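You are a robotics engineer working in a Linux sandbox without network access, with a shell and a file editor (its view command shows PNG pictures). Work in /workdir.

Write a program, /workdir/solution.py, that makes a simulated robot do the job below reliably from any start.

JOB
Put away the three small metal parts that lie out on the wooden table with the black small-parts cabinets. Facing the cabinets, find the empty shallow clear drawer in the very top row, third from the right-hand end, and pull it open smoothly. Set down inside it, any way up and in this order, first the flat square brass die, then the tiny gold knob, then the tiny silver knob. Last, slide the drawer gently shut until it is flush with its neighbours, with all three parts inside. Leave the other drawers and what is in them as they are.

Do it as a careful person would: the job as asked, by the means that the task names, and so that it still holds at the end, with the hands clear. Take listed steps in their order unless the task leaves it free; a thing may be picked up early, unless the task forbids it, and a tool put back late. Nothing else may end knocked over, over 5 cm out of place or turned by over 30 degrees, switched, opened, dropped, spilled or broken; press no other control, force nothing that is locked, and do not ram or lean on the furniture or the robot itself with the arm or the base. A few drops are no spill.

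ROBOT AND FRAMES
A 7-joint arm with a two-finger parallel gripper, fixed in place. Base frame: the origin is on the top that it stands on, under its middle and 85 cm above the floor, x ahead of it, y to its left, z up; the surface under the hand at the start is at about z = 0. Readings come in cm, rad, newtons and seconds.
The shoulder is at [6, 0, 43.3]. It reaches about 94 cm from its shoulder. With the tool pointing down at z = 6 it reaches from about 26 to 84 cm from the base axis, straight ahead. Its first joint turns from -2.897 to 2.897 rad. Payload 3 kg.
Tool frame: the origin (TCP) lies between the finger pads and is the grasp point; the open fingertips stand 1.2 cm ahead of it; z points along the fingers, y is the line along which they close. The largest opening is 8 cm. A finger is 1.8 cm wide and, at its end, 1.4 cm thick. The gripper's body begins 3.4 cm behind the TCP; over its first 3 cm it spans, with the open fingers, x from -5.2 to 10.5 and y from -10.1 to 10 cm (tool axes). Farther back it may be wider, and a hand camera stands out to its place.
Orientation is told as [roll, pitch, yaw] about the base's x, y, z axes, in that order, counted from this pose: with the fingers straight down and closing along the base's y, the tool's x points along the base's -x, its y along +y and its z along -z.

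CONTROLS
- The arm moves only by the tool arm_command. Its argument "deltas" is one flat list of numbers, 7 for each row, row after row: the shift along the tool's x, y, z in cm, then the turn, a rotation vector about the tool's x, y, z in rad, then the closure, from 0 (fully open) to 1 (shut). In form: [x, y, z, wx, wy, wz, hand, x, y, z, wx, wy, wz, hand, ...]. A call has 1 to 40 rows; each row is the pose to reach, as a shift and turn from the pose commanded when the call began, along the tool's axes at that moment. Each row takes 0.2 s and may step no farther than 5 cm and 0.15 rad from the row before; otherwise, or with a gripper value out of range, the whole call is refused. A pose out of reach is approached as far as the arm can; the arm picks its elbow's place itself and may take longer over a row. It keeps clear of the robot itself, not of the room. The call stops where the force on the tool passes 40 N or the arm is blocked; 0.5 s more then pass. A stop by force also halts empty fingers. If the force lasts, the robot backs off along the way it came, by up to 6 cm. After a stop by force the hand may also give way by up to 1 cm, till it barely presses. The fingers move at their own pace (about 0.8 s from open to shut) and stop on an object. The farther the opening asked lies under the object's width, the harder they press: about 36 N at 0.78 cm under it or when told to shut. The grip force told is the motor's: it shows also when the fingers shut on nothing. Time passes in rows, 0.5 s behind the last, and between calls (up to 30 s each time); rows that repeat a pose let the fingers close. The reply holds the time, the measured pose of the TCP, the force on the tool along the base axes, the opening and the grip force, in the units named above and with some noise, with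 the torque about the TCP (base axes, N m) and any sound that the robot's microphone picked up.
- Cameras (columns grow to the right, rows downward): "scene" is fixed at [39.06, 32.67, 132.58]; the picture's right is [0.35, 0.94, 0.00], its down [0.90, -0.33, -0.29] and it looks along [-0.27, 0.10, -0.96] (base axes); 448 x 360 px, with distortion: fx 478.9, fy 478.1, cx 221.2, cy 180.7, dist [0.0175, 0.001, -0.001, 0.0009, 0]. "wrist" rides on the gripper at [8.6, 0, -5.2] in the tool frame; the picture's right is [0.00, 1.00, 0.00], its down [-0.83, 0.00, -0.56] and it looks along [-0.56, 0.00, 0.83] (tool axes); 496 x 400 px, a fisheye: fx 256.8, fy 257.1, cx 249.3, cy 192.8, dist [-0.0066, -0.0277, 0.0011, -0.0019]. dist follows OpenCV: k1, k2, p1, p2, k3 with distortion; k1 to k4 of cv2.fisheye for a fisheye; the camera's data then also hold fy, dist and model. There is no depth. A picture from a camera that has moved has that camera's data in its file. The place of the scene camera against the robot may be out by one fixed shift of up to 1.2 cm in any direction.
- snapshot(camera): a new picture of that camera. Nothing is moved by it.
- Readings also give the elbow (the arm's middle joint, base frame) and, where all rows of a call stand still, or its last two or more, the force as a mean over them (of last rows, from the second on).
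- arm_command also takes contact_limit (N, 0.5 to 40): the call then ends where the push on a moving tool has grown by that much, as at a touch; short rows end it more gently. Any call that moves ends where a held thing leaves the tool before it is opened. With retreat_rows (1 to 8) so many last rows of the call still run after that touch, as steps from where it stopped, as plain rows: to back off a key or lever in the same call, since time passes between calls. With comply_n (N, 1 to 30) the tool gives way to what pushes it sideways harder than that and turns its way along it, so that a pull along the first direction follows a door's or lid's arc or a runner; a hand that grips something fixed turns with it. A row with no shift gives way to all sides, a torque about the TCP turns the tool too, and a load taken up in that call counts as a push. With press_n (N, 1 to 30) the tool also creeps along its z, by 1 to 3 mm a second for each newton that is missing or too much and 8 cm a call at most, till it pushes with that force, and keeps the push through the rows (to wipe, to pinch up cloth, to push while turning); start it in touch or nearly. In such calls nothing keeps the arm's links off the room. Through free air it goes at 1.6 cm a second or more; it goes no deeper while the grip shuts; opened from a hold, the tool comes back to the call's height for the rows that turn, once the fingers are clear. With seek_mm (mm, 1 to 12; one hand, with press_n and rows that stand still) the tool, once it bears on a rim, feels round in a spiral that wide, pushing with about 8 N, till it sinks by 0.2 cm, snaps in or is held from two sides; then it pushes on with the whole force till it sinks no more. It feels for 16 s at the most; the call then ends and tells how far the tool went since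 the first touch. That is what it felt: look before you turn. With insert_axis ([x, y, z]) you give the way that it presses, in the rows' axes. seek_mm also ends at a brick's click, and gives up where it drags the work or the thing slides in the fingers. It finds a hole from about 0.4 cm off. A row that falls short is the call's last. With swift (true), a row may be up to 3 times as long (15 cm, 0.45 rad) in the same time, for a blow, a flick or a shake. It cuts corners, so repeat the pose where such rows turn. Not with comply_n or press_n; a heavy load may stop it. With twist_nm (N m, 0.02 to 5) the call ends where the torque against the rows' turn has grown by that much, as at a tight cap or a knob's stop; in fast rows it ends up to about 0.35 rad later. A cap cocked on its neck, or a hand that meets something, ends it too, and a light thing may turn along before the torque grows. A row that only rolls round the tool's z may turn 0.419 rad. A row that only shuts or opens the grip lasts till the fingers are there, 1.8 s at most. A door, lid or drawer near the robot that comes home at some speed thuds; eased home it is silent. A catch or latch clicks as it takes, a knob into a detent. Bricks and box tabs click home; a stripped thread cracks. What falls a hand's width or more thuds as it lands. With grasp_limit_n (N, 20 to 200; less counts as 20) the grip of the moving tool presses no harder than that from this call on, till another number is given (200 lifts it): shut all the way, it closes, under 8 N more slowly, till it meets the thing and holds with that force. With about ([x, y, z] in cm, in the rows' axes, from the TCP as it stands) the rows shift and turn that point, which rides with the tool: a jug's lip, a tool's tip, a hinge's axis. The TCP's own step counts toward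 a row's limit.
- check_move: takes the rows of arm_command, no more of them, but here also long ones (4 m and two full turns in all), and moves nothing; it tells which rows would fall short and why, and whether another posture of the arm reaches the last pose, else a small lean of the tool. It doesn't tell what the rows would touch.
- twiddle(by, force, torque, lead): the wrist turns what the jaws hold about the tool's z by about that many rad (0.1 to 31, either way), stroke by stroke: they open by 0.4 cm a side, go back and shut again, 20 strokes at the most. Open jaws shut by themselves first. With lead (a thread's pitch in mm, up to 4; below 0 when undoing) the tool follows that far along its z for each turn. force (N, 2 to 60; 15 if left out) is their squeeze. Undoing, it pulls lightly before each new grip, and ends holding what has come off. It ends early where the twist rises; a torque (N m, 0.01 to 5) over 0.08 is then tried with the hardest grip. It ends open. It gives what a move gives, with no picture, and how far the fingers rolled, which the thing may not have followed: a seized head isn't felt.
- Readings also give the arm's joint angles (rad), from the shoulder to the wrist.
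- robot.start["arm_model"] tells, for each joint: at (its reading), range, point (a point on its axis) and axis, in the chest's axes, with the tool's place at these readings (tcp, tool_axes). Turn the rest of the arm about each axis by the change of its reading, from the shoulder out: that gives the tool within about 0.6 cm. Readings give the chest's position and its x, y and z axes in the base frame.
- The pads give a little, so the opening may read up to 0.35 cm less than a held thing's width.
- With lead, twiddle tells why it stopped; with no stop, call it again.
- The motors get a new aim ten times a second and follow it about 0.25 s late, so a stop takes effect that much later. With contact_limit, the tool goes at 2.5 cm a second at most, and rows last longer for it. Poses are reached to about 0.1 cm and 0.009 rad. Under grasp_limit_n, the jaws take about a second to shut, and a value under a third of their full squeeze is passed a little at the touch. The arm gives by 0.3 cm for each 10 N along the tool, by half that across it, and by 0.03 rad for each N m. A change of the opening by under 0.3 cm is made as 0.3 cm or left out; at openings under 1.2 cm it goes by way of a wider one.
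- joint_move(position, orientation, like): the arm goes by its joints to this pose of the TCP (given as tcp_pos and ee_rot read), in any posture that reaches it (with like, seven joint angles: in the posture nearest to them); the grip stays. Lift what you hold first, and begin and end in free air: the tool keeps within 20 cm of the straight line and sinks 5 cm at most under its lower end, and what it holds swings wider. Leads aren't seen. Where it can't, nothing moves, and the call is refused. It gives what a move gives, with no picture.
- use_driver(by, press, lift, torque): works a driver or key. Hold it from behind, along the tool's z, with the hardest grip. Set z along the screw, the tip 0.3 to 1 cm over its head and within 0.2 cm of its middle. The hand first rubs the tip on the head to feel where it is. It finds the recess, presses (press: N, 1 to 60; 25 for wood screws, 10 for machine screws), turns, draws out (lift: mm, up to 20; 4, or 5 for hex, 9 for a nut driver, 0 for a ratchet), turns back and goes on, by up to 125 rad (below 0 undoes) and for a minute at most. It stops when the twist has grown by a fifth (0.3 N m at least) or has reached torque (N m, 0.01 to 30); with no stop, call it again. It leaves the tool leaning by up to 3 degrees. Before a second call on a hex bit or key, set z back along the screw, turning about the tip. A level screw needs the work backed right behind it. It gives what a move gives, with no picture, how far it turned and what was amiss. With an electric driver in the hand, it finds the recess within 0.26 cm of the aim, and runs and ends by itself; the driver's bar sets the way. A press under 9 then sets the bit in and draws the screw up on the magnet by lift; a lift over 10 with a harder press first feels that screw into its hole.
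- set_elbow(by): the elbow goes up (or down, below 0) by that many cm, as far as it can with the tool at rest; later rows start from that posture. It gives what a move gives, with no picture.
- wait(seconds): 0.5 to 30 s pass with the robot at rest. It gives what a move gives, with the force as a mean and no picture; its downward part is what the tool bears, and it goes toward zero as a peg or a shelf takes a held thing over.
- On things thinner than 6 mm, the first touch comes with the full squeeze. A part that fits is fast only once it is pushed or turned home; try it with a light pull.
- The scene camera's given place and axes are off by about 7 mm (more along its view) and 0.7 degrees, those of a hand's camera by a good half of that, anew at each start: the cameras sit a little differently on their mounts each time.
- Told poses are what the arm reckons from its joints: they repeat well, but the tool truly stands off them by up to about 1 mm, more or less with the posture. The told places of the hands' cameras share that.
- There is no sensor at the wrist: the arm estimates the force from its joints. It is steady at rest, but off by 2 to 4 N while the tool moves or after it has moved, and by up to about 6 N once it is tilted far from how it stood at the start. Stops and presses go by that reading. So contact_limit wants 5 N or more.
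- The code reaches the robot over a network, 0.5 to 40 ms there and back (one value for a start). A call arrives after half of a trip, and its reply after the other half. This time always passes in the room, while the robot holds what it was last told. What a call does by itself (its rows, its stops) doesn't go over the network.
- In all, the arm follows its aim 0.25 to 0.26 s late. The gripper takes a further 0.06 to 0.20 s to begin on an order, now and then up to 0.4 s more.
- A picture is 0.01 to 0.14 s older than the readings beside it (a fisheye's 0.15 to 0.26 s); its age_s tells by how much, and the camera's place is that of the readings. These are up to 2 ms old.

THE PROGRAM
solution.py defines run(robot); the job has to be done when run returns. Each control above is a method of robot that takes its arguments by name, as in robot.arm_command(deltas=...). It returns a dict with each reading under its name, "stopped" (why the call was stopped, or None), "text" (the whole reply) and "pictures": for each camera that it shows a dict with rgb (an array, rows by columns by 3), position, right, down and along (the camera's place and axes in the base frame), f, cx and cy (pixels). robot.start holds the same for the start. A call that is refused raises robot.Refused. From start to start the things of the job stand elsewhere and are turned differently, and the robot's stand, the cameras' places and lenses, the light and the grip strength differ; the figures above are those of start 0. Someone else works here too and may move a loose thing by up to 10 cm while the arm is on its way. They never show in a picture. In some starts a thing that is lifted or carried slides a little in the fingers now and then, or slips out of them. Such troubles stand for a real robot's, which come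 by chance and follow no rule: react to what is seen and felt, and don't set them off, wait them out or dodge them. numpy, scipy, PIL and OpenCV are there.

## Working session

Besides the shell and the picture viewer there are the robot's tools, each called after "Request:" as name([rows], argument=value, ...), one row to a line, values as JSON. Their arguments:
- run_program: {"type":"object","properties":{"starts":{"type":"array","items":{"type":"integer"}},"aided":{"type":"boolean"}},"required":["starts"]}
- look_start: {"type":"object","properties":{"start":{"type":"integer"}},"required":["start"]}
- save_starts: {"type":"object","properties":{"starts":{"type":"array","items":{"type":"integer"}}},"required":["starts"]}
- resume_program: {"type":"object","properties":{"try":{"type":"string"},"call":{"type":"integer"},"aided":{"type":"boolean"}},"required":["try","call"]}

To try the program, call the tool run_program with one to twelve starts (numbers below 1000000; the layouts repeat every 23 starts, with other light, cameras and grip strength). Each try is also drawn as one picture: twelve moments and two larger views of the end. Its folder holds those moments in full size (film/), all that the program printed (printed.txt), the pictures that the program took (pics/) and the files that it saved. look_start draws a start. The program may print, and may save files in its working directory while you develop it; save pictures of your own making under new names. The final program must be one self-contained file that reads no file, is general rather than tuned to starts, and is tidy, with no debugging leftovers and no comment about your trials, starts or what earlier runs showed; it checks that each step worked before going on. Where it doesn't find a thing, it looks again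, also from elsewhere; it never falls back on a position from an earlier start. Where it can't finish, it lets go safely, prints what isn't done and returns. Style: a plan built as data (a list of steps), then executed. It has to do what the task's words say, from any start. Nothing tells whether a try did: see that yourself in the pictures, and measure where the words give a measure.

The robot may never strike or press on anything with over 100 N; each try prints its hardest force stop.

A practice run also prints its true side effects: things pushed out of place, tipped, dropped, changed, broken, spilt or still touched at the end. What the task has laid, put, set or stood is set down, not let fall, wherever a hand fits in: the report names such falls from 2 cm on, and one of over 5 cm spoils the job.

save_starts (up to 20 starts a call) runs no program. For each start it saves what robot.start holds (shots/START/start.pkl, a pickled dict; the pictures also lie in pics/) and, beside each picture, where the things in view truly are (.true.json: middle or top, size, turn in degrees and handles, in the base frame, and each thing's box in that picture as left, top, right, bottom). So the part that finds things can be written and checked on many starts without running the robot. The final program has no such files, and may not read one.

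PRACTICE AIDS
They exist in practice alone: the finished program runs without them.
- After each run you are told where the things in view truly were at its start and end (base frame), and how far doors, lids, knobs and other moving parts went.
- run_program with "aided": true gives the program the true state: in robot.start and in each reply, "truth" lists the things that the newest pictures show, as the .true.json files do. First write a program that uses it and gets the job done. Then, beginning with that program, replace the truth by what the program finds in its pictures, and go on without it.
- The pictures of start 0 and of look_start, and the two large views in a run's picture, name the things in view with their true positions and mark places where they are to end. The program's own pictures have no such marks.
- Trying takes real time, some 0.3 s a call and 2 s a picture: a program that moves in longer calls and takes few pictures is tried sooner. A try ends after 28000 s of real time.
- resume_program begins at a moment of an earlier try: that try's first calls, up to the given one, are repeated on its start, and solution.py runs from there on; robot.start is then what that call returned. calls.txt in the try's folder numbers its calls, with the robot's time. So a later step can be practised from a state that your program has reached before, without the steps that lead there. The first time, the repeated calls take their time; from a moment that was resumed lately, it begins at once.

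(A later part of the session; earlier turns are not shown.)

View /tmp/s.png

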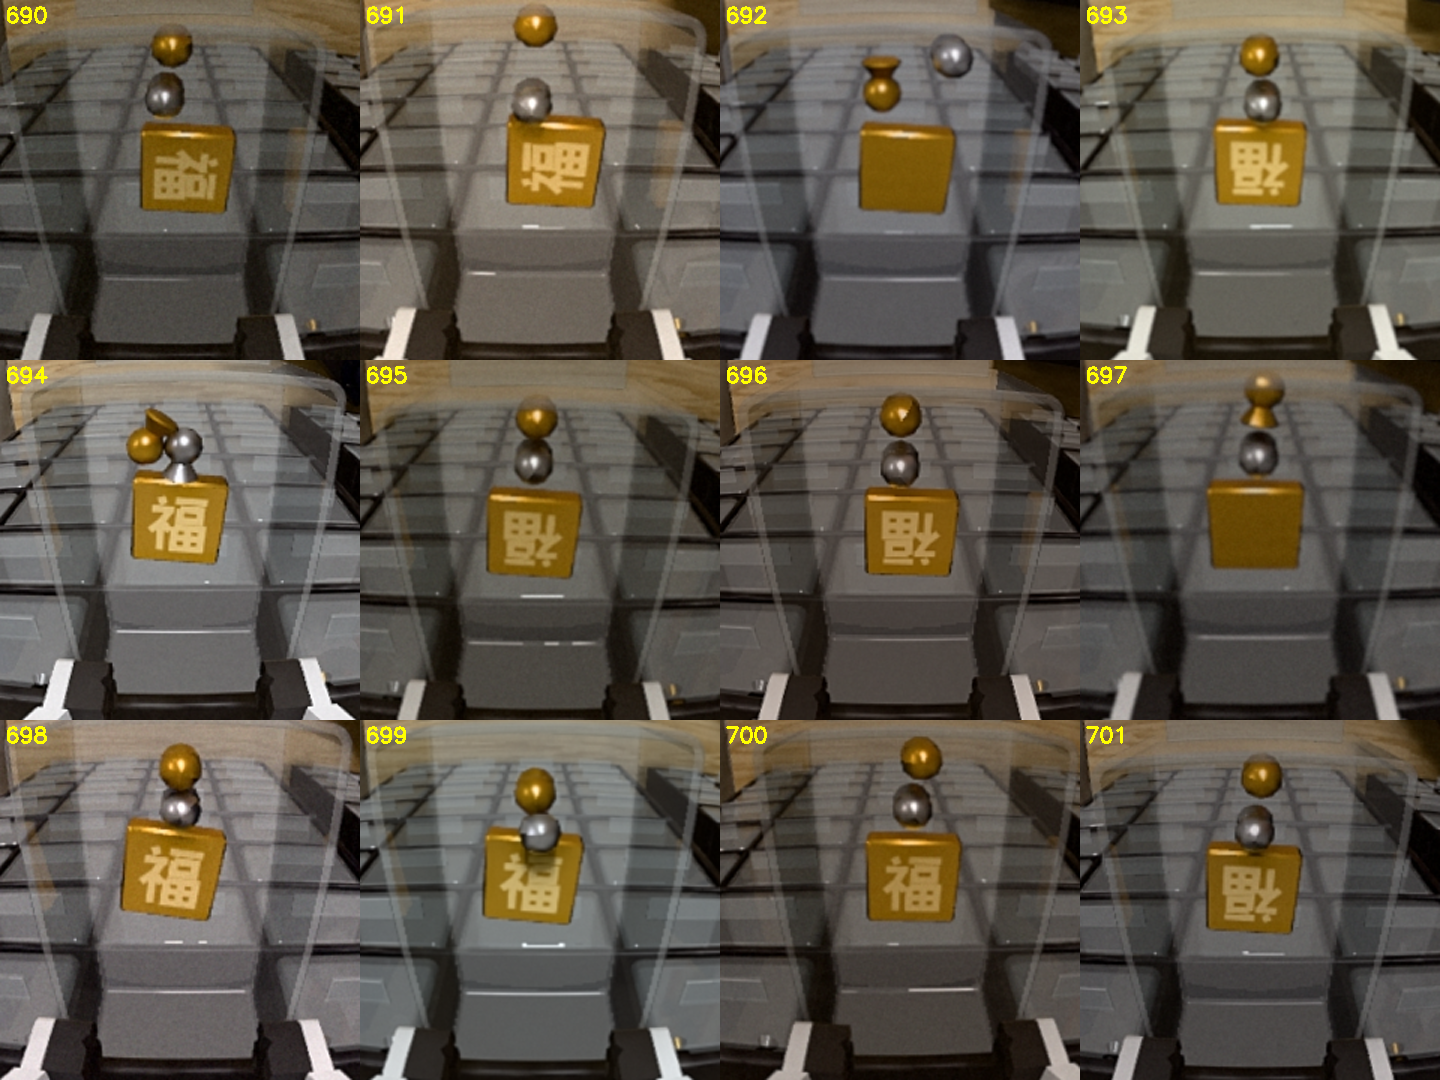

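Request:
run_program(starts=[702,703,704,705,706,707,708,709,710,711,712])

```text
start 702: the program ran to its end; ended at 231 s after 126 calls; force stops 0; side effects: none; picture: runs/056_start702/film.png
truly, at the start (base frame, cm): third top second small parts cabinet drawer middle [39.5, -30.1, 54.9], slid to 0.0 (shut 0.0, open 12.5); brass die middle [8.8, -40.3, 0.6], turned -61.0 degrees; lid knob middle [0.0, -21.8, 1.1], turned 130.0 degrees; lid knob middle [10.9, -21.9, 1.1], turned -134.0 degrees
truly, at the end (base frame, cm): third top second small parts cabinet drawer middle [39.5, -30.1, 54.9], slid to -0.0 (shut 0.0, open 12.5); third top third small parts cabinet drawer middle [39.5, -39.8, 54.9], slid to 0.0 (shut 0.0, open 12.5); third top left small parts cabinet drawer middle [39.5, -20.4, 54.9], slid to 0.0 (shut 0.0, open 12.5); third second second small parts cabinet drawer middle [39.5, -30.1, 47.6], slid to 0.0 (shut 0.0, open 12.5); third second third small parts cabinet drawer middle [39.5, -39.8, 47.6], slid to 0.0 (shut 0.0, open 12.5); third second left small parts cabinet drawer middle [39.5, -20.4, 47.6], slid to 0.0 (shut 0.0, open 12.5); third top right small parts cabinet drawer middle [39.5, -49.5, 54.9], slid to 0.0 (shut 0.0, open 12.5); third third second small parts cabinet drawer middle [39.5, -30.1, 40.3], slid to 0.0 (shut 0.0, open 12.5); third third third small parts cabinet drawer middle [39.5, -39.8, 40.3], slid to 0.0 (shut 0.0, open 12.5); third third left small parts cabinet drawer middle [39.5, -20.4, 40.3], slid to 0.0 (shut 0.0, open 12.5); third second right small parts cabinet drawer middle [39.5, -49.5, 47.6], slid to 0.0 (shut 0.0, open 12.5); fourth top right small parts cabinet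 drawer middle [39.5, -4.5, 54.9], slid to 0.0 (shut 0.0, open 12.5); third third right small parts cabinet drawer middle [39.5, -49.5, 40.3], slid to 0.0 (shut 0.0, open 12.5); third bottom second small parts cabinet drawer middle [39.5, -30.1, 33.0], slid to 0.0 (shut 0.0, open 12.5); fourth second right small parts cabinet drawer middle [39.5, -4.5, 47.6], slid to 0.0 (shut 0.0, open 12.5); third bottom third small parts cabinet drawer middle [39.5, -39.8, 33.0], slid to 0.0 (shut 0.0, open 12.5)
truly, parts that move: third top second small parts cabinet drawer slides from 0 (shut) to 125 (open) mm: 0 at the start, 0 to 124.8 on the way, -0 at the end; third top third small parts cabinet drawer slides from 0 (shut) to 125 (open) mm: 0 at the start, 0 to 0 on the way, 0 at the end; third top right small parts cabinet drawer slides from 0 (shut) to 125 (open) mm: 0 at the start, 0 to 0 on the way, 0 at the end; third second third small parts cabinet drawer slides from 0 (shut) to 125 (open) mm: 0 at the start, 0 to 0 on the way, 0 at the end; third second right small parts cabinet drawer slides from 0 (shut) to 125 (open) mm: 0 at the start, 0 to 0 on the way, 0 at the end; third second second small parts cabinet drawer slides from 0 (shut) to 125 (open) mm: 0 at the start, 0 to 0 on the way, 0 at the end; third third third small parts cabinet drawer slides from 0 (shut) to 125 (open) mm: 0 at the start, 0 to 0 on the way, 0 at the end; third third right small parts cabinet drawer slides from 0 (shut) to 125 (open) mm: 0 at the start, 0 to 0 on the way, 0 at the end
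The three parts are in the drawer, and it is shut.

start 703: the program ran to its end; ended at 232 s after 132 calls; force stops 0; side effects: none; picture: runs/056_start703/film.png
truly, at the start (base frame, cm): third top second small parts cabinet drawer middle [39.5, -30.1, 54.9], slid to 0.0 (shut 0.0, open 12.5); brass die middle [5.0, -33.3, 0.6], turned -160.0 degrees; lid knob middle [11.6, -20.8, 1.1], turned -138.0 degrees; lid knob middle [6.8, -39.7, 1.1], turned 9.0 degrees; third top third small parts cabinet drawer middle [39.5, -39.8, 54.9], slid to 0.0 (shut 0.0, open 12.5); third top right small parts cabinet drawer middle [39.5, -49.5, 54.9], slid to 0.0 (shut 0.0, open 12.5); third top left small parts cabinet drawer middle [39.5, -20.4, 54.9], slid to 0.0 (shut 0.0, open 12.5); third second third small parts cabinet drawer middle [39.5, -39.8, 47.6], slid to 0.0 (shut 0.0, open 12.5); third second second small parts cabinet drawer middle [39.5, -30.1, 47.6], slid to 0.0 (shut 0.0, open 12.5); third second right small parts cabinet drawer middle [39.5, -49.5, 47.6], slid to 0.0 (shut 0.0, open 12.5); third second left small parts cabinet drawer middle [39.5, -20.4, 47.6], slid to 0.0 (shut 0.0, open 12.5); third third third small parts cabinet drawer middle [39.5, -39.8, 40.3], slid to 0.0 (shut 0.0, open 12.5); third third second small parts cabinet drawer middle [39.5, -30.1, 40.3], slid to 0.0 (shut 0.0, open 12.5); third third right small parts cabinet drawer middle [39.5, -49.5, 40.3], slid to 0.0 (shut 0.0, open 12.5); third third left small parts cabinet drawer middle [39.5, -20.4, 40.3], slid to 0.0 (shut 0.0, open 12.5); fourth top right small parts cabinet drawer middle [39.5, -4.5, 54.9], slid to 0.0 (shut 0.0, open 12.5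)
truly, at the end (base frame, cm): third top second small parts cabinet drawer middle [39.5, -30.1, 54.9], slid to 0.0 (shut 0.0, open 12.5); third top left small parts cabinet drawer middle [39.5, -20.4, 54.9], slid to 0.0 (shut 0.0, open 12.5); third top third small parts cabinet drawer middle [39.5, -39.8, 54.9], slid to 0.0 (shut 0.0, open 12.5); third second second small parts cabinet drawer middle [39.5, -30.1, 47.6], slid to 0.0 (shut 0.0, open 12.5); third second left small parts cabinet drawer middle [39.5, -20.4, 47.6], slid to 0.0 (shut 0.0, open 12.5); third second third small parts cabinet drawer middle [39.5, -39.8, 47.6], slid to 0.0 (shut 0.0, open 12.5); third top right small parts cabinet drawer middle [39.5, -49.5, 54.9], slid to 0.0 (shut 0.0, open 12.5); third third second small parts cabinet drawer middle [39.5, -30.1, 40.3], slid to 0.0 (shut 0.0, open 12.5); third third left small parts cabinet drawer middle [39.5, -20.4, 40.3], slid to 0.0 (shut 0.0, open 12.5); third third third small parts cabinet drawer middle [39.5, -39.8, 40.3], slid to 0.0 (shut 0.0, open 12.5); third second right small parts cabinet drawer middle [39.5, -49.5, 47.6], slid to 0.0 (shut 0.0, open 12.5); fourth top right small parts cabinet drawer middle [39.5, -4.5, 54.9], slid to 0.0 (shut 0.0, open 12.5); fourth second right small parts cabinet drawer middle [39.5, -4.5, 47.6], slid to 0.0 (shut 0.0, open 12.5); third third right small parts cabinet drawer middle [39.5, -49.5, 40.3], slid to 0.0 (shut 0.0, open 12.5); third bottom second small parts cabinet drawer middle [39.5, -30.1, 33.0], slid to 0.0 (shut 0.0, open 12.5); third bottom left small parts cabinet drawer middle [39.5, -20.4, 33.0], slid to 0.0 (shut 0.0, open 12.5)
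truly, parts that move: third top second small parts cabinet drawer slides from 0 (shut) to 125 (open) mm: 0 at the start, 0 to 123.6 on the way, 0 at the end; third top third small parts cabinet drawer slides from 0 (shut) to 125 (open) mm: 0 at the start, 0 to 0 on the way, 0 at the end; third top right small parts cabinet drawer slides from 0 (shut) to 125 (open) mm: 0 at the start, 0 to 0 on the way, 0 at the end; third top left small parts cabinet drawer slides from 0 (shut) to 125 (open) mm: 0 at the start, 0 to 0 on the way, 0 at the end; third second third small parts cabinet drawer slides from 0 (shut) to 125 (open) mm: 0 at the start, 0 to 0 on the way, 0 at the end; third second second small parts cabinet drawer slides from 0 (shut) to 125 (open) mm: 0 at the start, 0 to 0 on the way, 0 at the end; third second right small parts cabinet drawer slides from 0 (shut) to 125 (open) mm: 0 at the start, 0 to 0 on the way, 0 at the end; third second left small parts cabinet drawer slides from 0 (shut) to 125 (open) mm: 0 at the start, 0 to 0 on the way, 0 at the end
The three parts are in the drawer, and it is shut.

start 704: the program ran to its end; ended at 220 s after 118 calls; force stops 0; side effects: none; picture: runs/056_start704/film.png
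truly, at the start (base frame, cm): third top second small parts cabinet drawer middle [40.2, 39.5, 54.9], slid to 0.0 (shut 0.0, open 12.5); brass die middle [28.3, 2.3, 0.6], turned 51.0 degrees; lid knob middle [31.9, 9.3, 1.1], turned 116.0 degrees; lid knob middle [26.1, 7.9, 1.1], turned 126.0 degrees; third top left small parts cabinet drawer middle [30.5, 39.5, 54.9], slid to 0.0 (shut 0.0, open 12.5); fourth top right small parts cabinet drawer middle [14.6, 39.5, 54.9], slid to 0.0 (shut 0.0, open 12.5); fourth top third small parts cabinet drawer middle [4.9, 39.5, 54.9], slid to 0.0 (shut 0.0, open 12.5); third second left small parts cabinet drawer middle [30.5, 39.5, 47.6], slid to 0.0 (shut 0.0, open 12.5); fourth second right small parts cabinet drawer middle [14.6, 39.5, 47.6], slid to 0.0 (shut 0.0, open 12.5); third second second small parts cabinet drawer middle [40.2, 39.5, 47.6], slid to 0.0 (shut 0.0, open 12.5); third top third small parts cabinet drawer middle [49.9, 39.5, 54.9], slid to 0.0 (shut 0.0, open 12.5); fourth second third small parts cabinet drawer middle [4.9, 39.5, 47.6], slid to 0.0 (shut 0.0, open 12.5); third third left small parts cabinet drawer middle [30.5, 39.5, 40.3], slid to 0.0 (shut 0.0, open 12.5); fourth top second small parts cabinet drawer middle [-4.8, 39.5, 54.9], slid to 0.0 (shut 0.0, open 12.5); fourth third right small parts cabinet drawer middle [14.6, 39.5, 40.3], slid to 0.0 (shut 0.0, open 12.5); third second third small parts cabinet drawer middle [49.9, 39.5, 47.6], slid to 0.0 (shut 0.0, open 12.5)
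truly, at the end (base frame, cm): third top second small parts cabinet drawer middle [40.2, 39.5, 54.9], slid to -0.0 (shut 0.0, open 12.5); third top left small parts cabinet drawer middle [30.5, 39.5, 54.9], slid to 0.0 (shut 0.0, open 12.5); third top third small parts cabinet drawer middle [49.9, 39.5, 54.9], slid to 0.0 (shut 0.0, open 12.5); third second second small parts cabinet drawer middle [40.2, 39.5, 47.6], slid to 0.0 (shut 0.0, open 12.5); third second left small parts cabinet drawer middle [30.5, 39.5, 47.6], slid to 0.0 (shut 0.0, open 12.5); third second third small parts cabinet drawer middle [49.9, 39.5, 47.6], slid to 0.0 (shut 0.0, open 12.5); third top right small parts cabinet drawer middle [59.6, 39.5, 54.9], slid to 0.0 (shut 0.0, open 12.5); third third second small parts cabinet drawer middle [40.2, 39.5, 40.3], slid to 0.0 (shut 0.0, open 12.5); third third left small parts cabinet drawer middle [30.5, 39.5, 40.3], slid to 0.0 (shut 0.0, open 12.5); third third third small parts cabinet drawer middle [49.9, 39.5, 40.3], slid to 0.0 (shut 0.0, open 12.5); third second right small parts cabinet drawer middle [59.6, 39.5, 47.6], slid to 0.0 (shut 0.0, open 12.5); fourth top right small parts cabinet drawer middle [14.6, 39.5, 54.9], slid to 0.0 (shut 0.0, open 12.5); fourth second right small parts cabinet drawer middle [14.6, 39.5, 47.6], slid to 0.0 (shut 0.0, open 12.5); third third right small parts cabinet drawer middle [59.6, 39.5, 40.3], slid to 0.0 (shut 0.0, open 12.5); third bottom second small parts cabinet drawer middle [40.2, 39.5, 33.0], slid to 0.0 (shut 0.0, open 12.5); third bottom left small parts cabinet drawer middle [30.5, 39.5, 33.0], slid to 0.0 (shut 0.0, open 12.5)
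truly, parts that move: third top second small parts cabinet drawer slides from 0 (shut) to 125 (open) mm: 0 at the start, 0 to 123.9 on the way, -0 at the end; third top left small parts cabinet drawer slides from 0 (shut) to 125 (open) mm: 0 at the start, 0 to 0 on the way, 0 at the end; fourth top right small parts cabinet drawer slides from 0 (shut) to 125 (open) mm: 0 at the start, 0 to 0 on the way, 0 at the end; fourth top third small parts cabinet drawer slides from 0 (shut) to 125 (open) mm: 0 at the start, 0 to 0 on the way, 0 at the end; third second left small parts cabinet drawer slides from 0 (shut) to 125 (open) mm: 0 at the start, 0 to 0 on the way, 0 at the end; fourth second right small parts cabinet drawer slides from 0 (shut) to 125 (open) mm: 0 at the start, 0 to 0 on the way, 0 at the end; third second second small parts cabinet drawer slides from 0 (shut) to 125 (open) mm: 0 at the start, 0 to 0 on the way, 0 at the end; third top third small parts cabinet drawer slides from 0 (shut) to 125 (open) mm: 0 at the start, 0 to 0 on the way, 0 at the end
The three parts are in the drawer, and it is shut.

start 705: the program ran to its end; ended at 217 s after 118 calls; force stops 0; side effects: none; picture: runs/056_start705/film.png
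truly, at the start (base frame, cm): third top second small parts cabinet drawer middle [-3.1, 52.8, 54.9], slid to 0.0 (shut 0.0, open 12.5); brass die middle [30.8, 30.8, 0.6], turned -150.0 degrees; lid knob middle [25.5, 18.2, 1.1], turned -17.0 degrees; lid knob middle [25.4, 38.4, 1.1], turned -61.0 degrees
truly, at the end (base frame, cm): third top second small parts cabinet drawer middle [-3.1, 52.8, 54.9], slid to -0.0 (shut 0.0, open 12.5); lid knob middle [0.2, 49.6, 54.3], turned 67.0 degrees; third top left small parts cabinet drawer middle [-9.9, 45.9, 54.9], slid to 0.0 (shut 0.0, open 12.5); third top third small parts cabinet drawer middle [3.8, 59.6, 54.9], slid to 0.0 (shut 0.0, open 12.5); third second second small parts cabinet drawer middle [-3.1, 52.8, 47.6], slid to 0.0 (shut 0.0, open 12.5); third second left small parts cabinet drawer middle [-9.9, 45.9, 47.6], slid to 0.0 (shut 0.0, open 12.5); third second third small parts cabinet drawer middle [3.8, 59.6, 47.6], slid to 0.0 (shut 0.0, open 12.5); third top right small parts cabinet drawer middle [10.6, 66.5, 54.9], slid to 0.0 (shut 0.0, open 12.5); third third second small parts cabinet drawer middle [-3.1, 52.8, 40.3], slid to 0.0 (shut 0.0, open 12.5); third third left small parts cabinet drawer middle [-9.9, 45.9, 40.3], slid to 0.0 (shut 0.0, open 12.5); third third third small parts cabinet drawer middle [3.8, 59.6, 40.3], slid to 0.0 (shut 0.0, open 12.5); third second right small parts cabinet drawer middle [10.6, 66.5, 47.6], slid to 0.0 (shut 0.0, open 12.5); fourth top right small parts cabinet drawer middle [-21.2, 34.7, 54.9], slid to 0.0 (shut 0.0, open 12.5); third bottom second small parts cabinet drawer middle [-3.1, 52.8, 33.0], slid to 0.0 (shut 0.0, open 12.5); third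 third right small parts cabinet drawer middle [10.6, 66.5, 40.3], slid to 0.0 (shut 0.0, open 12.5); fourth second right small parts cabinet drawer middle [-21.2, 34.7, 47.6], slid to 0.0 (shut 0.0, open 12.5)
truly, parts that move: third top second small parts cabinet drawer slides from 0 (shut) to 125 (open) mm: 0 at the start, 0 to 123.3 on the way, -0 at the end; third top third small parts cabinet drawer slides from 0 (shut) to 125 (open) mm: 0 at the start, 0 to 0 on the way, 0 at the end; third second third small parts cabinet drawer slides from 0 (shut) to 125 (open) mm: 0 at the start, 0 to 0 on the way, 0 at the end; third second second small parts cabinet drawer slides from 0 (shut) to 125 (open) mm: 0 at the start, 0 to 0 on the way, 0 at the end; third third third small parts cabinet drawer slides from 0 (shut) to 125 (open) mm: 0 at the start, 0 to 0 on the way, 0 at the end; third third right small parts cabinet drawer slides from 0 (shut) to 125 (open) mm: 0 at the start, 0 to 0 on the way, 0 at the end; third third second small parts cabinet drawer slides from 0 (shut) to 125 (open) mm: 0 at the start, 0 to 0 on the way, 0 at the end; third top left small parts cabinet drawer slides from 0 (shut) to 125 (open) mm: 0 at the start, 0 to 0 on the way, 0 at the end
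The three parts are in the drawer, and it is shut.

start 706: the program ran to its end; ended at 210 s after 115 calls; force stops 0; side effects: none; picture: runs/056_start706/film.png
truly, at the start (base frame, cm): third top second small parts cabinet drawer middle [7.5, 63.4, 54.9], slid to 0.0 (shut 0.0, open 12.5); brass die middle [25.3, 26.7, 0.6], turned 68.0 degrees; lid knob middle [44.3, 33.5, 1.1], turned -88.0 degrees; lid knob middle [39.6, 44.0, 1.1], turned 9.0 degrees
truly, at the end (base frame, cm): third top second small parts cabinet drawer middle [7.5, 63.4, 54.9], slid to 0.0 (shut 0.0, open 12.5); third top left small parts cabinet drawer middle [0.7, 56.5, 54.9], slid to 0.0 (shut 0.0, open 12.5); third top third small parts cabinet drawer middle [14.4, 70.2, 54.9], slid to 0.0 (shut 0.0, open 12.5); third second second small parts cabinet drawer middle [7.5, 63.4, 47.6], slid to 0.0 (shut 0.0, open 12.5); third second left small parts cabinet drawer middle [0.7, 56.5, 47.6], slid to 0.0 (shut 0.0, open 12.5); third second third small parts cabinet drawer middle [14.4, 70.2, 47.6], slid to 0.0 (shut 0.0, open 12.5); third top right small parts cabinet drawer middle [21.2, 77.1, 54.9], slid to 0.0 (shut 0.0, open 12.5); third third second small parts cabinet drawer middle [7.5, 63.4, 40.3], slid to 0.0 (shut 0.0, open 12.5); third third left small parts cabinet drawer middle [0.7, 56.5, 40.3], slid to 0.0 (shut 0.0, open 12.5); third third third small parts cabinet drawer middle [14.4, 70.2, 40.3], slid to 0.0 (shut 0.0, open 12.5); third second right small parts cabinet drawer middle [21.2, 77.1, 47.6], slid to 0.0 (shut 0.0, open 12.5); fourth top right small parts cabinet drawer middle [-10.6, 45.3, 54.9], slid to 0.0 (shut 0.0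, open 12.5); third bottom second small parts cabinet drawer middle [7.5, 63.4, 33.0], slid to 0.0 (shut 0.0, open 12.5); fourth second right small parts cabinet drawer middle [-10.6, 45.3, 47.6], slid to 0.0 (shut 0.0, open 12.5); third third right small parts cabinet drawer middle [21.2, 77.1, 40.3], slid to 0.0 (shut 0.0, open 12.5); third bottom left small parts cabinet drawer middle [0.7, 56.5, 33.0], slid to 0.0 (shut 0.0, open 12.5)
truly, parts that move: third top second small parts cabinet drawer slides from 0 (shut) to 125 (open) mm: 0 at the start, 0 to 122.1 on the way, 0 at the end; third top third small parts cabinet drawer slides from 0 (shut) to 125 (open) mm: 0 at the start, 0 to 0 on the way, 0 at the end; third second third small parts cabinet drawer slides from 0 (shut) to 125 (open) mm: 0 at the start, 0 to 0 on the way, 0 at the end; third second second small parts cabinet drawer slides from 0 (shut) to 125 (open) mm: 0 at the start, 0 to 0 on the way, 0 at the end; third top left small parts cabinet drawer slides from 0 (shut) to 125 (open) mm: 0 at the start, 0 to 0 on the way, 0 at the end; third second right small parts cabinet drawer slides from 0 (shut) to 125 (open) mm: 0 at the start, 0 to 0 on the way, 0 at the end; third third third small parts cabinet drawer slides from 0 (shut) to 125 (open) mm: 0 at the start, 0 to 0 on the way, 0 at the end; third third second small parts cabinet drawer slides from 0 (shut) to 125 (open) mm: 0 at the start, 0 to 0 on the way, 0 at the end
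The three parts are in the drawer, and it is shut.

start 707: the program ran to its end; ended at 245 s after 138 calls; force stops 0; side effects: none; picture: runs/056_start707/film.png
truly, at the start (base frame, cm): third top second small parts cabinet drawer middle [50.2, 39.5, 54.9], slid to 0.0 (shut 0.0, open 12.5); brass die middle [36.5, 7.3, 0.6], turned -160.0 degrees; lid knob middle [47.8, 0.5, 1.1], turned 23.0 degrees; lid knob middle [44.6, 11.6, 1.1], turned 60.0 degrees; fourth top right small parts cabinet drawer middle [24.6, 39.5, 54.9], slid to 0.0 (shut 0.0, open 12.5); fourth top third small parts cabinet drawer middle [14.9, 39.5, 54.9], slid to 0.0 (shut 0.0, open 12.5); third top left small parts cabinet drawer middle [40.5, 39.5, 54.9], slid to 0.0 (shut 0.0, open 12.5); fourth second right small parts cabinet drawer middle [24.6, 39.5, 47.6], slid to 0.0 (shut 0.0, open 12.5); fourth second third small parts cabinet drawer middle [14.9, 39.5, 47.6], slid to 0.0 (shut 0.0, open 12.5); fourth top second small parts cabinet drawer middle [5.2, 39.5, 54.9], slid to 0.0 (shut 0.0, open 12.5); third second left small parts cabinet drawer middle [40.5, 39.5, 47.6], slid to 0.0 (shut 0.0, open 12.5); fourth third right small parts cabinet drawer middle [24.6, 39.5, 40.3], slid to 0.0 (shut 0.0, open 12.5); fourth second second small parts cabinet drawer middle [5.2, 39.5, 47.6], slid to 0.0 (shut 0.0, open 12.5); third second second small parts cabinet drawer middle [50.2, 39.5, 47.6], slid to 0.0 (shut 0.0, open 12.5); fourth third third small parts cabinet drawer middle [14.9, 39.5, 40.3], slid to 0.0 (shut 0.0, open 12.5); third third left small parts cabinet drawer middle [40.5, 39.5, 40.3], slid to 0.0 (shut 0.0, open 12.5)
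truly, at the end (base frame, cm): third top second small parts cabinet drawer middle [50.2, 39.5, 54.9], slid to -0.0 (shut 0.0, open 12.5); third top left small parts cabinet drawer middle [40.5, 39.5, 54.9], slid to 0.0 (shut 0.0, open 12.5); third top third small parts cabinet drawer middle [59.9, 39.5, 54.9], slid to 0.0 (shut 0.0, open 12.5); third second second small parts cabinet drawer middle [50.2, 39.5, 47.6], slid to 0.0 (shut 0.0, open 12.5); third second left small parts cabinet drawer middle [40.5, 39.5, 47.6], slid to 0.0 (shut 0.0, open 12.5); third second third small parts cabinet drawer middle [59.9, 39.5, 47.6], slid to 0.0 (shut 0.0, open 12.5); third top right small parts cabinet drawer middle [69.6, 39.5, 54.9], slid to 0.0 (shut 0.0, open 12.5); third third second small parts cabinet drawer middle [50.2, 39.5, 40.3], slid to 0.0 (shut 0.0, open 12.5); third third left small parts cabinet drawer middle [40.5, 39.5, 40.3], slid to 0.0 (shut 0.0, open 12.5); third third third small parts cabinet drawer middle [59.9, 39.5, 40.3], slid to 0.0 (shut 0.0, open 12.5); third second right small parts cabinet drawer middle [69.6, 39.5, 47.6], slid to 0.0 (shut 0.0, open 12.5); fourth top right small parts cabinet drawer middle [24.6, 39.5, 54.9], slid to 0.0 (shut 0.0, open 12.5); third third right small parts cabinet drawer middle [69.6, 39.5, 40.3], slid to 0.0 (shut 0.0, open 12.5); fourth second right small parts cabinet drawer middle [24.6, 39.5, 47.6], slid to 0.0 (shut 0.0, open 12.5); third bottom second small parts cabinet drawer middle [50.2, 39.5, 33.0], slid to 0.0 (shut 0.0, open 12.5); third bottom left small parts cabinet drawer middle [40.5, 39.5, 33.0], slid to 0.0 (shut 0.0, open 12.5)
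truly, parts that move: third top second small parts cabinet drawer slides from 0 (shut) to 125 (open) mm: 0 at the start, 0 to 122.1 on the way, -0 at the end; fourth top right small parts cabinet drawer slides from 0 (shut) to 125 (open) mm: 0 at the start, 0 to 0 on the way, 0 at the end; fourth top third small parts cabinet drawer slides from 0 (shut) to 125 (open) mm: 0 at the start, 0 to 0 on the way, 0 at the end; third top left small parts cabinet drawer slides from 0 (shut) to 125 (open) mm: 0 at the start, 0 to 0 on the way, 0 at the end; fourth second right small parts cabinet drawer slides from 0 (shut) to 125 (open) mm: 0 at the start, 0 to 0 on the way, 0 at the end; fourth second third small parts cabinet drawer slides from 0 (shut) to 125 (open) mm: 0 at the start, 0 to 0 on the way, 0 at the end; fourth top second small parts cabinet drawer slides from 0 (shut) to 125 (open) mm: 0 at the start, 0 to 0 on the way, 0 at the end; third second left small parts cabinet drawer slides from 0 (shut) to 125 (open) mm: 0 at the start, 0 to 0 on the way, 0 at the end
The three parts are in the drawer, and it is shut.

start 708: the program ran to its end; ended at 241 s after 134 calls; force stops 0; side effects: none; picture: runs/056_start708/film.png
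truly, at the start (base frame, cm): third top second small parts cabinet drawer middle [25.2, 39.5, 54.9], slid to 0.0 (shut 0.0, open 12.5); brass die middle [48.5, -8.8, 0.6], turned 95.0 degrees; third top second small parts cabinet drawer inside top [25.2, 39.6, 53.2], turned 0.0 degrees; lid knob middle [31.2, 4.3, 1.1], turned 38.0 degrees; lid knob middle [36.5, 11.9, 1.1], turned 132.0 degrees; third top right small parts cabinet drawer middle [44.6, 39.5, 54.9], slid to 0.0 (shut 0.0, open 12.5); third top third small parts cabinet drawer middle [34.9, 39.5, 54.9], slid to 0.0 (shut 0.0, open 12.5); lid knob middle [34.9, 39.6, 54.3], turned 180.0 degrees; third second right small parts cabinet drawer middle [44.6, 39.5, 47.6], slid to 0.0 (shut 0.0, open 12.5); third second third small parts cabinet drawer middle [34.9, 39.5, 47.6], slid to 0.0 (shut 0.0, open 12.5); third second second small parts cabinet drawer middle [25.2, 39.5, 47.6], slid to 0.0 (shut 0.0, open 12.5); third third right small parts cabinet drawer middle [44.6, 39.5, 40.3], slid to 0.0 (shut 0.0, open 12.5); third top left small parts cabinet drawer middle [15.5, 39.5, 54.9], slid to 0.0 (shut 0.0, open 12.5); lid knob middle [15.5, 39.6, 54.3], turned 180.0 degrees; third third third small parts cabinet drawer middle [34.9, 39.5, 40.3], slid to 0.0 (shut 0.0, open 12.5)
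truly, at the end (base frame, cm): third top second small parts cabinet drawer middle [25.2, 39.5, 54.9], slid to -0.0 (shut 0.0, open 12.5); brass die middle [25.2, 39.9, 53.8], turned 88.0 degrees; third top second small parts cabinet drawer inside top [25.2, 39.6, 53.2], turned 0.0 degrees; lid knob middle [25.0, 34.3, 54.3], turned 136.0 degrees; third top left small parts cabinet drawer middle [15.5, 39.5, 54.9], slid to 0.0 (shut 0.0, open 12.5); third top third small parts cabinet drawer middle [34.9, 39.5, 54.9], slid to 0.0 (shut 0.0, open 12.5); lid knob middle [15.5, 39.6, 54.3], turned 180.0 degrees; third second second small parts cabinet drawer middle [25.2, 39.5, 47.6], slid to 0.0 (shut 0.0, open 12.5); third second left small parts cabinet drawer middle [15.5, 39.5, 47.6], slid to 0.0 (shut 0.0, open 12.5); third second third small parts cabinet drawer middle [34.9, 39.5, 47.6], slid to 0.0 (shut 0.0, open 12.5); third top right small parts cabinet drawer middle [44.6, 39.5, 54.9], slid to 0.0 (shut 0.0, open 12.5); third third second small parts cabinet drawer middle [25.2, 39.5, 40.3], slid to 0.0 (shut 0.0, open 12.5); third third left small parts cabinet drawer middle [15.5, 39.5, 40.3], slid to 0.0 (shut 0.0, open 12.5); third third third small parts cabinet drawer middle [34.9, 39.5, 40.3], slid to 0.0 (shut 0.0, open 12.5); third second right small parts cabinet drawer middle [44.6, 39.5, 47.6], slid to 0.0 (shut 0.0, open 12.5); fourth top right small parts cabinet drawer middle [-0.4, 39.5, 54.9], slid to 0.0 (shut 0.0, open 12.5)
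truly, parts that move: third top second small parts cabinet drawer slides from 0 (shut) to 125 (open) mm: 0 at the start, 0 to 123 on the way, -0 at the end; third top right small parts cabinet drawer slides from 0 (shut) to 125 (open) mm: 0 at the start, 0 to 0 on the way, 0 at the end; third top third small parts cabinet drawer slides from 0 (shut) to 125 (open) mm: 0 at the start, 0 to 0 on the way, 0 at the end; third second right small parts cabinet drawer slides from 0 (shut) to 125 (open) mm: 0 at the start, 0 to 0 on the way, 0 at the end; third second third small parts cabinet drawer slides from 0 (shut) to 125 (open) mm: 0 at the start, 0 to 0 on the way, 0 at the end; third second second small parts cabinet drawer slides from 0 (shut) to 125 (open) mm: 0 at the start, 0 to 0 on the way, 0 at the end; third third right small parts cabinet drawer slides from 0 (shut) to 125 (open) mm: 0 at the start, 0 to 0 on the way, 0 at the end; third top left small parts cabinet drawer slides from 0 (shut) to 125 (open) mm: 0 at the start, 0 to 0 on the way, 0 at the end
Could not slide the drawer shut: the drawer is out of reach.
The three parts are in the drawer, and it is shut.

start 709: the program ran to its end; ended at 261 s after 149 calls; force stops 0; side effects: none; picture: runs/056_start709/film.png
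truly, at the start (base frame, cm): third top second small parts cabinet drawer middle [30.2, 39.5, 54.9], slid to 0.0 (shut 0.0, open 12.5); brass die middle [29.0, -1.2, 0.6], turned 9.0 degrees; lid knob middle [31.0, -8.3, 1.1], turned -125.0 degrees; third top left small parts cabinet drawer middle [20.5, 39.5, 54.9], slid to 0.0 (shut 0.0, open 12.5); fourth top right small parts cabinet drawer middle [4.6, 39.5, 54.9], slid to 0.0 (shut 0.0, open 12.5); third top third small parts cabinet drawer middle [39.9, 39.5, 54.9], slid to 0.0 (shut 0.0, open 12.5); third second left small parts cabinet drawer middle [20.5, 39.5, 47.6], slid to 0.0 (shut 0.0, open 12.5); third second second small parts cabinet drawer middle [30.2, 39.5, 47.6], slid to 0.0 (shut 0.0, open 12.5); fourth second right small parts cabinet drawer middle [4.6, 39.5, 47.6], slid to 0.0 (shut 0.0, open 12.5); fourth top third small parts cabinet drawer middle [-5.1, 39.5, 54.9], slid to 0.0 (shut 0.0, open 12.5); third second third small parts cabinet drawer middle [39.9, 39.5, 47.6], slid to 0.0 (shut 0.0, open 12.5); third top right small parts cabinet drawer middle [49.6, 39.5, 54.9], slid to 0.0 (shut 0.0, open 12.5); third third left small parts cabinet drawer middle [20.5, 39.5, 40.3], slid to 0.0 (shut 0.0, open 12.5); third third second small parts cabinet drawer middle [30.2, 39.5, 40.3], slid to 0.0 (shut 0.0, open 12.5); fourth second third small parts cabinet drawer middle [-5.1, 39.5, 47.6], slid to 0.0 (shut 0.0, open 12.5); fourth third right small parts cabinet drawer middle [4.6, 39.5, 40.3], slid to 0.0 (shut 0.0, open 12.5)
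truly, at the end (base frame, cm): third top second small parts cabinet drawer middle [30.2, 39.5, 54.9], slid to -0.0 (shut 0.0, open 12.5); lid knob middle [30.2, 34.3, 54.3], turned -44.0 degrees; third top third small parts cabinet drawer middle [39.9, 39.5, 54.9], slid to 0.0 (shut 0.0, open 12.5); third top left small parts cabinet drawer middle [20.5, 39.5, 54.9], slid to 0.0 (shut 0.0, open 12.5); third second second small parts cabinet drawer middle [30.2, 39.5, 47.6], slid to 0.0 (shut 0.0, open 12.5); third second third small parts cabinet drawer middle [39.9, 39.5, 47.6], slid to 0.0 (shut 0.0, open 12.5); third second left small parts cabinet drawer middle [20.5, 39.5, 47.6], slid to 0.0 (shut 0.0, open 12.5); third top right small parts cabinet drawer middle [49.6, 39.5, 54.9], slid to 0.0 (shut 0.0, open 12.5); third third second small parts cabinet drawer middle [30.2, 39.5, 40.3], slid to 0.0 (shut 0.0, open 12.5); third third third small parts cabinet drawer middle [39.9, 39.5, 40.3], slid to 0.0 (shut 0.0, open 12.5); third third left small parts cabinet drawer middle [20.5, 39.5, 40.3], slid to 0.0 (shut 0.0, open 12.5); third second right small parts cabinet drawer middle [49.6, 39.5, 47.6], slid to 0.0 (shut 0.0, open 12.5); fourth top right small parts cabinet drawer middle [4.6, 39.5, 54.9], slid to 0.0 (shut 0.0, open 12.5); third third right small parts cabinet drawer middle [49.6, 39.5, 40.3], slid to 0.0 (shut 0.0, open 12.5); third bottom second small parts cabinet drawer middle [30.2, 39.5, 33.0], slid to 0.0 (shut 0.0, open 12.5); fourth second right small parts cabinet drawer middle [4.6, 39.5, 47.6], slid to 0.0 (shut 0.0, open 12.5)
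truly, parts that move: third top second small parts cabinet drawer slides from 0 (shut) to 125 (open) mm: 0 at the start, 0 to 123.4 on the way, -0 at the end; third top left small parts cabinet drawer slides from 0 (shut) to 125 (open) mm: 0 at the start, 0 to 0 on the way, 0 at the end; fourth top right small parts cabinet drawer slides from 0 (shut) to 125 (open) mm: 0 at the start, 0 to 0 on the way, 0 at the end; third top third small parts cabinet drawer slides from 0 (shut) to 125 (open) mm: 0 at the start, 0 to 0 on the way, 0 at the end; third second left small parts cabinet drawer slides from 0 (shut) to 125 (open) mm: 0 at the start, 0 to 0 on the way, 0 at the end; third second second small parts cabinet drawer slides from 0 (shut) to 125 (open) mm: 0 at the start, 0 to 0 on the way, 0 at the end; fourth second right small parts cabinet drawer slides from 0 (shut) to 125 (open) mm: 0 at the start, 0 to 0 on the way, 0 at the end; fourth top third small parts cabinet drawer slides from 0 (shut) to 125 (open) mm: 0 at the start, 0 to 0 on the way, 0 at the end
The three parts are in the drawer, and it is shut.

start 710: the program ran to its end; ended at 982 s after 624 calls; force stops 0; side effects: none; picture: runs/056_start710/film.png
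truly, at the start (base frame, cm): third top second small parts cabinet drawer middle [30.2, 39.5, 54.9], slid to 0.0 (shut 0.0, open 12.5); brass die middle [29.4, -2.2, 0.6], turned 44.0 degrees; lid knob middle [54.1, 11.9, 1.1], turned 64.0 degrees; third top third small parts cabinet drawer middle [39.9, 39.5, 54.9], slid to 0.0 (shut 0.0, open 12.5); third top left small parts cabinet drawer middle [20.5, 39.5, 54.9], slid to 0.0 (shut 0.0, open 12.5); third top right small parts cabinet drawer middle [49.6, 39.5, 54.9], slid to 0.0 (shut 0.0, open 12.5); third second second small parts cabinet drawer middle [30.2, 39.5, 47.6], slid to 0.0 (shut 0.0, open 12.5); third second third small parts cabinet drawer middle [39.9, 39.5, 47.6], slid to 0.0 (shut 0.0, open 12.5); third second left small parts cabinet drawer middle [20.5, 39.5, 47.6], slid to 0.0 (shut 0.0, open 12.5); third second right small parts cabinet drawer middle [49.6, 39.5, 47.6], slid to 0.0 (shut 0.0, open 12.5); fourth top right small parts cabinet drawer middle [4.6, 39.5, 54.9], slid to 0.0 (shut 0.0, open 12.5); third third second small parts cabinet drawer middle [30.2, 39.5, 40.3], slid to 0.0 (shut 0.0, open 12.5); third third third small parts cabinet drawer middle [39.9, 39.5, 40.3], slid to 0.0 (shut 0.0, open 12.5); third third left small parts cabinet drawer middle [20.5, 39.5, 40.3], slid to 0.0 (shut 0.0, open 12.5); fourth second right small parts cabinet drawer middle [4.6, 39.5, 47.6], slid to 0.0 (shut 0.0, open 12.5); third third right small parts cabinet drawer middle [49.6, 39.5, 40.3], slid to 0.0 (shut 0.0, open 12.5)
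truly, at the end (base frame, cm): third top second small parts cabinet drawer middle [30.2, 39.5, 54.9], slid to -0.0 (shut 0.0, open 12.5); third top left small parts cabinet drawer middle [20.5, 39.5, 54.9], slid to 0.0 (shut 0.0, open 12.5); third top third small parts cabinet drawer middle [39.9, 39.5, 54.9], slid to 0.0 (shut 0.0, open 12.5); third second second small parts cabinet drawer middle [30.2, 39.5, 47.6], slid to 0.0 (shut 0.0, open 12.5); third second left small parts cabinet drawer middle [20.5, 39.5, 47.6], slid to 0.0 (shut 0.0, open 12.5); third second third small parts cabinet drawer middle [39.9, 39.5, 47.6], slid to 0.0 (shut 0.0, open 12.5); third top right small parts cabinet drawer middle [49.6, 39.5, 54.9], slid to 0.0 (shut 0.0, open 12.5); third third second small parts cabinet drawer middle [30.2, 39.5, 40.3], slid to 0.0 (shut 0.0, open 12.5); third third left small parts cabinet drawer middle [20.5, 39.5, 40.3], slid to 0.0 (shut 0.0, open 12.5); third third third small parts cabinet drawer middle [39.9, 39.5, 40.3], slid to 0.0 (shut 0.0, open 12.5); third second right small parts cabinet drawer middle [49.6, 39.5, 47.6], slid to 0.0 (shut 0.0, open 12.5); fourth top right small parts cabinet drawer middle [4.6, 39.5, 54.9], slid to 0.0 (shut 0.0, open 12.5); fourth second right small parts cabinet drawer middle [4.6, 39.5, 47.6], slid to 0.0 (shut 0.0, open 12.5); third third right small parts cabinet drawer middle [49.6, 39.5, 40.3], slid to 0.0 (shut 0.0, open 12.5); third bottom second small parts cabinet drawer middle [30.2, 39.5, 33.0], slid to 0.0 (shut 0.0, open 12.5); third bottom left small parts cabinet drawer middle [20.5, 39.5, 33.0], slid to 0.0 (shut 0.0, open 12.5)
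truly, parts that move: third top second small parts cabinet drawer slides from 0 (shut) to 125 (open) mm: 0 at the start, 0 to 122.8 on the way, -0 at the end; third top third small parts cabinet drawer slides from 0 (shut) to 125 (open) mm: 0 at the start, 0 to 0 on the way, 0 at the end; third top left small parts cabinet drawer slides from 0 (shut) to 125 (open) mm: 0 at the start, 0 to 0 on the way, 0 at the end; third top right small parts cabinet drawer slides from 0 (shut) to 125 (open) mm: 0 at the start, 0 to 0 on the way, 0 at the end; third second second small parts cabinet drawer slides from 0 (shut) to 125 (open) mm: 0 at the start, 0 to 0 on the way, 0 at the end; third second third small parts cabinet drawer slides from 0 (shut) to 125 (open) mm: 0 at the start, 0 to 0 on the way, 0 at the end; third second left small parts cabinet drawer slides from 0 (shut) to 125 (open) mm: 0 at the start, 0 to 0 on the way, 0 at the end; third second right small parts cabinet drawer slides from 0 (shut) to 125 (open) mm: 0 at the start, 0 to 0 on the way, 0 at the end
The three parts are in the drawer, and it is shut.

start 711: the program ran to its end; ended at 220 s after 118 calls; force stops 0; side effects: none; picture: runs/056_start711/film.png
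truly, at the start (base frame, cm): third top second small parts cabinet drawer middle [0.5, 56.3, 54.9], slid to 0.0 (shut 0.0, open 12.5); brass die middle [18.6, 29.5, 0.6], turned -51.0 degrees; lid knob middle [32.8, 42.3, 1.1], turned 178.0 degrees; lid knob middle [33.6, 37.6, 1.1], turned -93.0 degrees
truly, at the end (base frame, cm): third top second small parts cabinet drawer middle [0.5, 56.3, 54.9], slid to -0.0 (shut 0.0, open 12.5); third top left small parts cabinet drawer middle [-6.4, 49.5, 54.9], slid to 0.0 (shut 0.0, open 12.5); third top third small parts cabinet drawer middle [7.3, 63.2, 54.9], slid to 0.0 (shut 0.0, open 12.5); third second second small parts cabinet drawer middle [0.5, 56.3, 47.6], slid to 0.0 (shut 0.0, open 12.5); third second left small parts cabinet drawer middle [-6.4, 49.5, 47.6], slid to 0.0 (shut 0.0, open 12.5); third second third small parts cabinet drawer middle [7.3, 63.2, 47.6], slid to 0.0 (shut 0.0, open 12.5); third top right small parts cabinet drawer middle [14.2, 70.0, 54.9], slid to 0.0 (shut 0.0, open 12.5); third third second small parts cabinet drawer middle [0.5, 56.3, 40.3], slid to 0.0 (shut 0.0, open 12.5); third third left small parts cabinet drawer middle [-6.4, 49.5, 40.3], slid to 0.0 (shut 0.0, open 12.5); third third third small parts cabinet drawer middle [7.3, 63.2, 40.3], slid to 0.0 (shut 0.0, open 12.5); third second right small parts cabinet drawer middle [14.2, 70.0, 47.6], slid to 0.0 (shut 0.0, open 12.5); fourth top right small parts cabinet drawer middle [-17.6, 38.2, 54.9], slid to 0.0 (shut 0.0, open 12.5); third third right small parts cabinet drawer middle [14.2, 70.0, 40.3], slid to 0.0 (shut 0.0, open 12.5); third bottom second small parts cabinet drawer middle [0.5, 56.3, 33.0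], slid to 0.0 (shut 0.0, open 12.5); fourth second right small parts cabinet drawer middle [-17.6, 38.2, 47.6], slid to 0.0 (shut 0.0, open 12.5); third bottom left small parts cabinet drawer middle [-6.4, 49.5, 33.0], slid to 0.0 (shut 0.0, open 12.5)
truly, parts that move: third top second small parts cabinet drawer slides from 0 (shut) to 125 (open) mm: 0 at the start, 0 to 123.4 on the way, -0 at the end; third top third small parts cabinet drawer slides from 0 (shut) to 125 (open) mm: 0 at the start, 0 to 0 on the way, 0 at the end; third second third small parts cabinet drawer slides from 0 (shut) to 125 (open) mm: 0 at the start, 0 to 0 on the way, 0 at the end; third top right small parts cabinet drawer slides from 0 (shut) to 125 (open) mm: 0 at the start, 0 to 0 on the way, 0 at the end; third second second small parts cabinet drawer slides from 0 (shut) to 125 (open) mm: 0 at the start, 0 to 0 on the way, 0 at the end; third second right small parts cabinet drawer slides from 0 (shut) to 125 (open) mm: 0 at the start, 0 to 0 on the way, 0 at the end; third third third small parts cabinet drawer slides from 0 (shut) to 125 (open) mm: 0 at the start, 0 to 0 on the way, 0 at the end; third third second small parts cabinet drawer slides from 0 (shut) to 125 (open) mm: 0 at the start, 0 to 0 on the way, 0 at the end
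The three parts are in the drawer, and it is shut.

start 712: the program ran to its end; ended at 218 s after 116 calls; force stops 0; side effects: none; picture: runs/056_start712/film.png
truly, at the start (base frame, cm): third top second small parts cabinet drawer middle [35.2, 39.5, 54.9], slid to 0.0 (shut 0.0, open 12.5); brass die middle [29.6, 7.8, 0.6], turned -137.0 degrees; third top second small parts cabinet drawer inside top [35.2, 39.6, 53.2], turned 0.0 degrees; lid knob middle [38.5, 7.9, 1.1], turned -44.0 degrees; lid knob middle [23.3, 8.2, 1.1], turned 159.0 degrees; third top right small parts cabinet drawer middle [54.6, 39.5, 54.9], slid to 0.0 (shut 0.0, open 12.5); third top third small parts cabinet drawer middle [44.9, 39.5, 54.9], slid to 0.0 (shut 0.0, open 12.5); third second right small parts cabinet drawer middle [54.6, 39.5, 47.6], slid to 0.0 (shut 0.0, open 12.5); third second third small parts cabinet drawer middle [44.9, 39.5, 47.6], slid to 0.0 (shut 0.0, open 12.5); third second second small parts cabinet drawer middle [35.2, 39.5, 47.6], slid to 0.0 (shut 0.0, open 12.5); third top left small parts cabinet drawer middle [25.5, 39.5, 54.9], slid to 0.0 (shut 0.0, open 12.5); third third right small parts cabinet drawer middle [54.6, 39.5, 40.3], slid to 0.0 (shut 0.0, open 12.5); third third third small parts cabinet drawer middle [44.9, 39.5, 40.3], slid to 0.0 (shut 0.0, open 12.5); third second left small parts cabinet drawer middle [25.5, 39.5, 47.6], slid to 0.0 (shut 0.0, open 12.5); third third second small parts cabinet drawer middle [35.2, 39.5, 40.3], slid to 0.0 (shut 0.0, open 12.5)
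truly, at the end (base frame, cm): third top second small parts cabinet drawer middle [35.2, 39.5, 54.9], slid to -0.0 (shut 0.0, open 12.5); third top third small parts cabinet drawer middle [44.9, 39.5, 54.9], slid to 0.0 (shut 0.0, open 12.5); third top left small parts cabinet drawer middle [25.5, 39.5, 54.9], slid to 0.0 (shut 0.0, open 12.5); third second second small parts cabinet drawer middle [35.2, 39.5, 47.6], slid to 0.0 (shut 0.0, open 12.5); third second third small parts cabinet drawer middle [44.9, 39.5, 47.6], slid to 0.0 (shut 0.0, open 12.5); third second left small parts cabinet drawer middle [25.5, 39.5, 47.6], slid to 0.0 (shut 0.0, open 12.5); third top right small parts cabinet drawer middle [54.6, 39.5, 54.9], slid to 0.0 (shut 0.0, open 12.5); third third second small parts cabinet drawer middle [35.2, 39.5, 40.3], slid to 0.0 (shut 0.0, open 12.5); third third third small parts cabinet drawer middle [44.9, 39.5, 40.3], slid to 0.0 (shut 0.0, open 12.5); third third left small parts cabinet drawer middle [25.5, 39.5, 40.3], slid to 0.0 (shut 0.0, open 12.5); third second right small parts cabinet drawer middle [54.6, 39.5, 47.6], slid to 0.0 (shut 0.0, open 12.5); fourth top right small parts cabinet drawer middle [9.6, 39.5, 54.9], slid to 0.0 (shut 0.0, open 12.5); third third right small parts cabinet drawer middle [54.6, 39.5, 40.3], slid to 0.0 (shut 0.0, open 12.5); third bottom second small parts cabinet drawer middle [35.2, 39.5, 33.0], slid to 0.0 (shut 0.0, open 12.5); fourth second right small parts cabinet drawer middle [9.6, 39.5, 47.6], slid to 0.0 (shut 0.0, open 12.5); third bottom third small parts cabinet drawer middle [44.9, 39.5, 33.0], slid to 0.0 (shut 0.0, open 12.5)
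truly, parts that move: third top second small parts cabinet drawer slides from 0 (shut) to 125 (open) mm: 0 at the start, 0 to 124.1 on the way, -0 at the end; third top right small parts cabinet drawer slides from 0 (shut) to 125 (open) mm: 0 at the start, 0 to 0 on the way, 0 at the end; third top third small parts cabinet drawer slides from 0 (shut) to 125 (open) mm: 0 at the start, 0 to 0 on the way, 0 at the end; third second right small parts cabinet drawer slides from 0 (shut) to 125 (open) mm: 0 at the start, 0 to 0 on the way, 0 at the end; third second third small parts cabinet drawer slides from 0 (shut) to 125 (open) mm: 0 at the start, 0 to 0 on the way, 0 at the end; third second second small parts cabinet drawer slides from 0 (shut) to 125 (open) mm: 0 at the start, 0 to 0 on the way, 0 at the end; third top left small parts cabinet drawer slides from 0 (shut) to 125 (open) mm: 0 at the start, 0 to 0 on the way, 0 at the end; third third right small parts cabinet drawer slides from 0 (shut) to 125 (open) mm: 0 at the start, 0 to 0 on the way, 0 at the end
The three parts are in the drawer, and it is shut.
```

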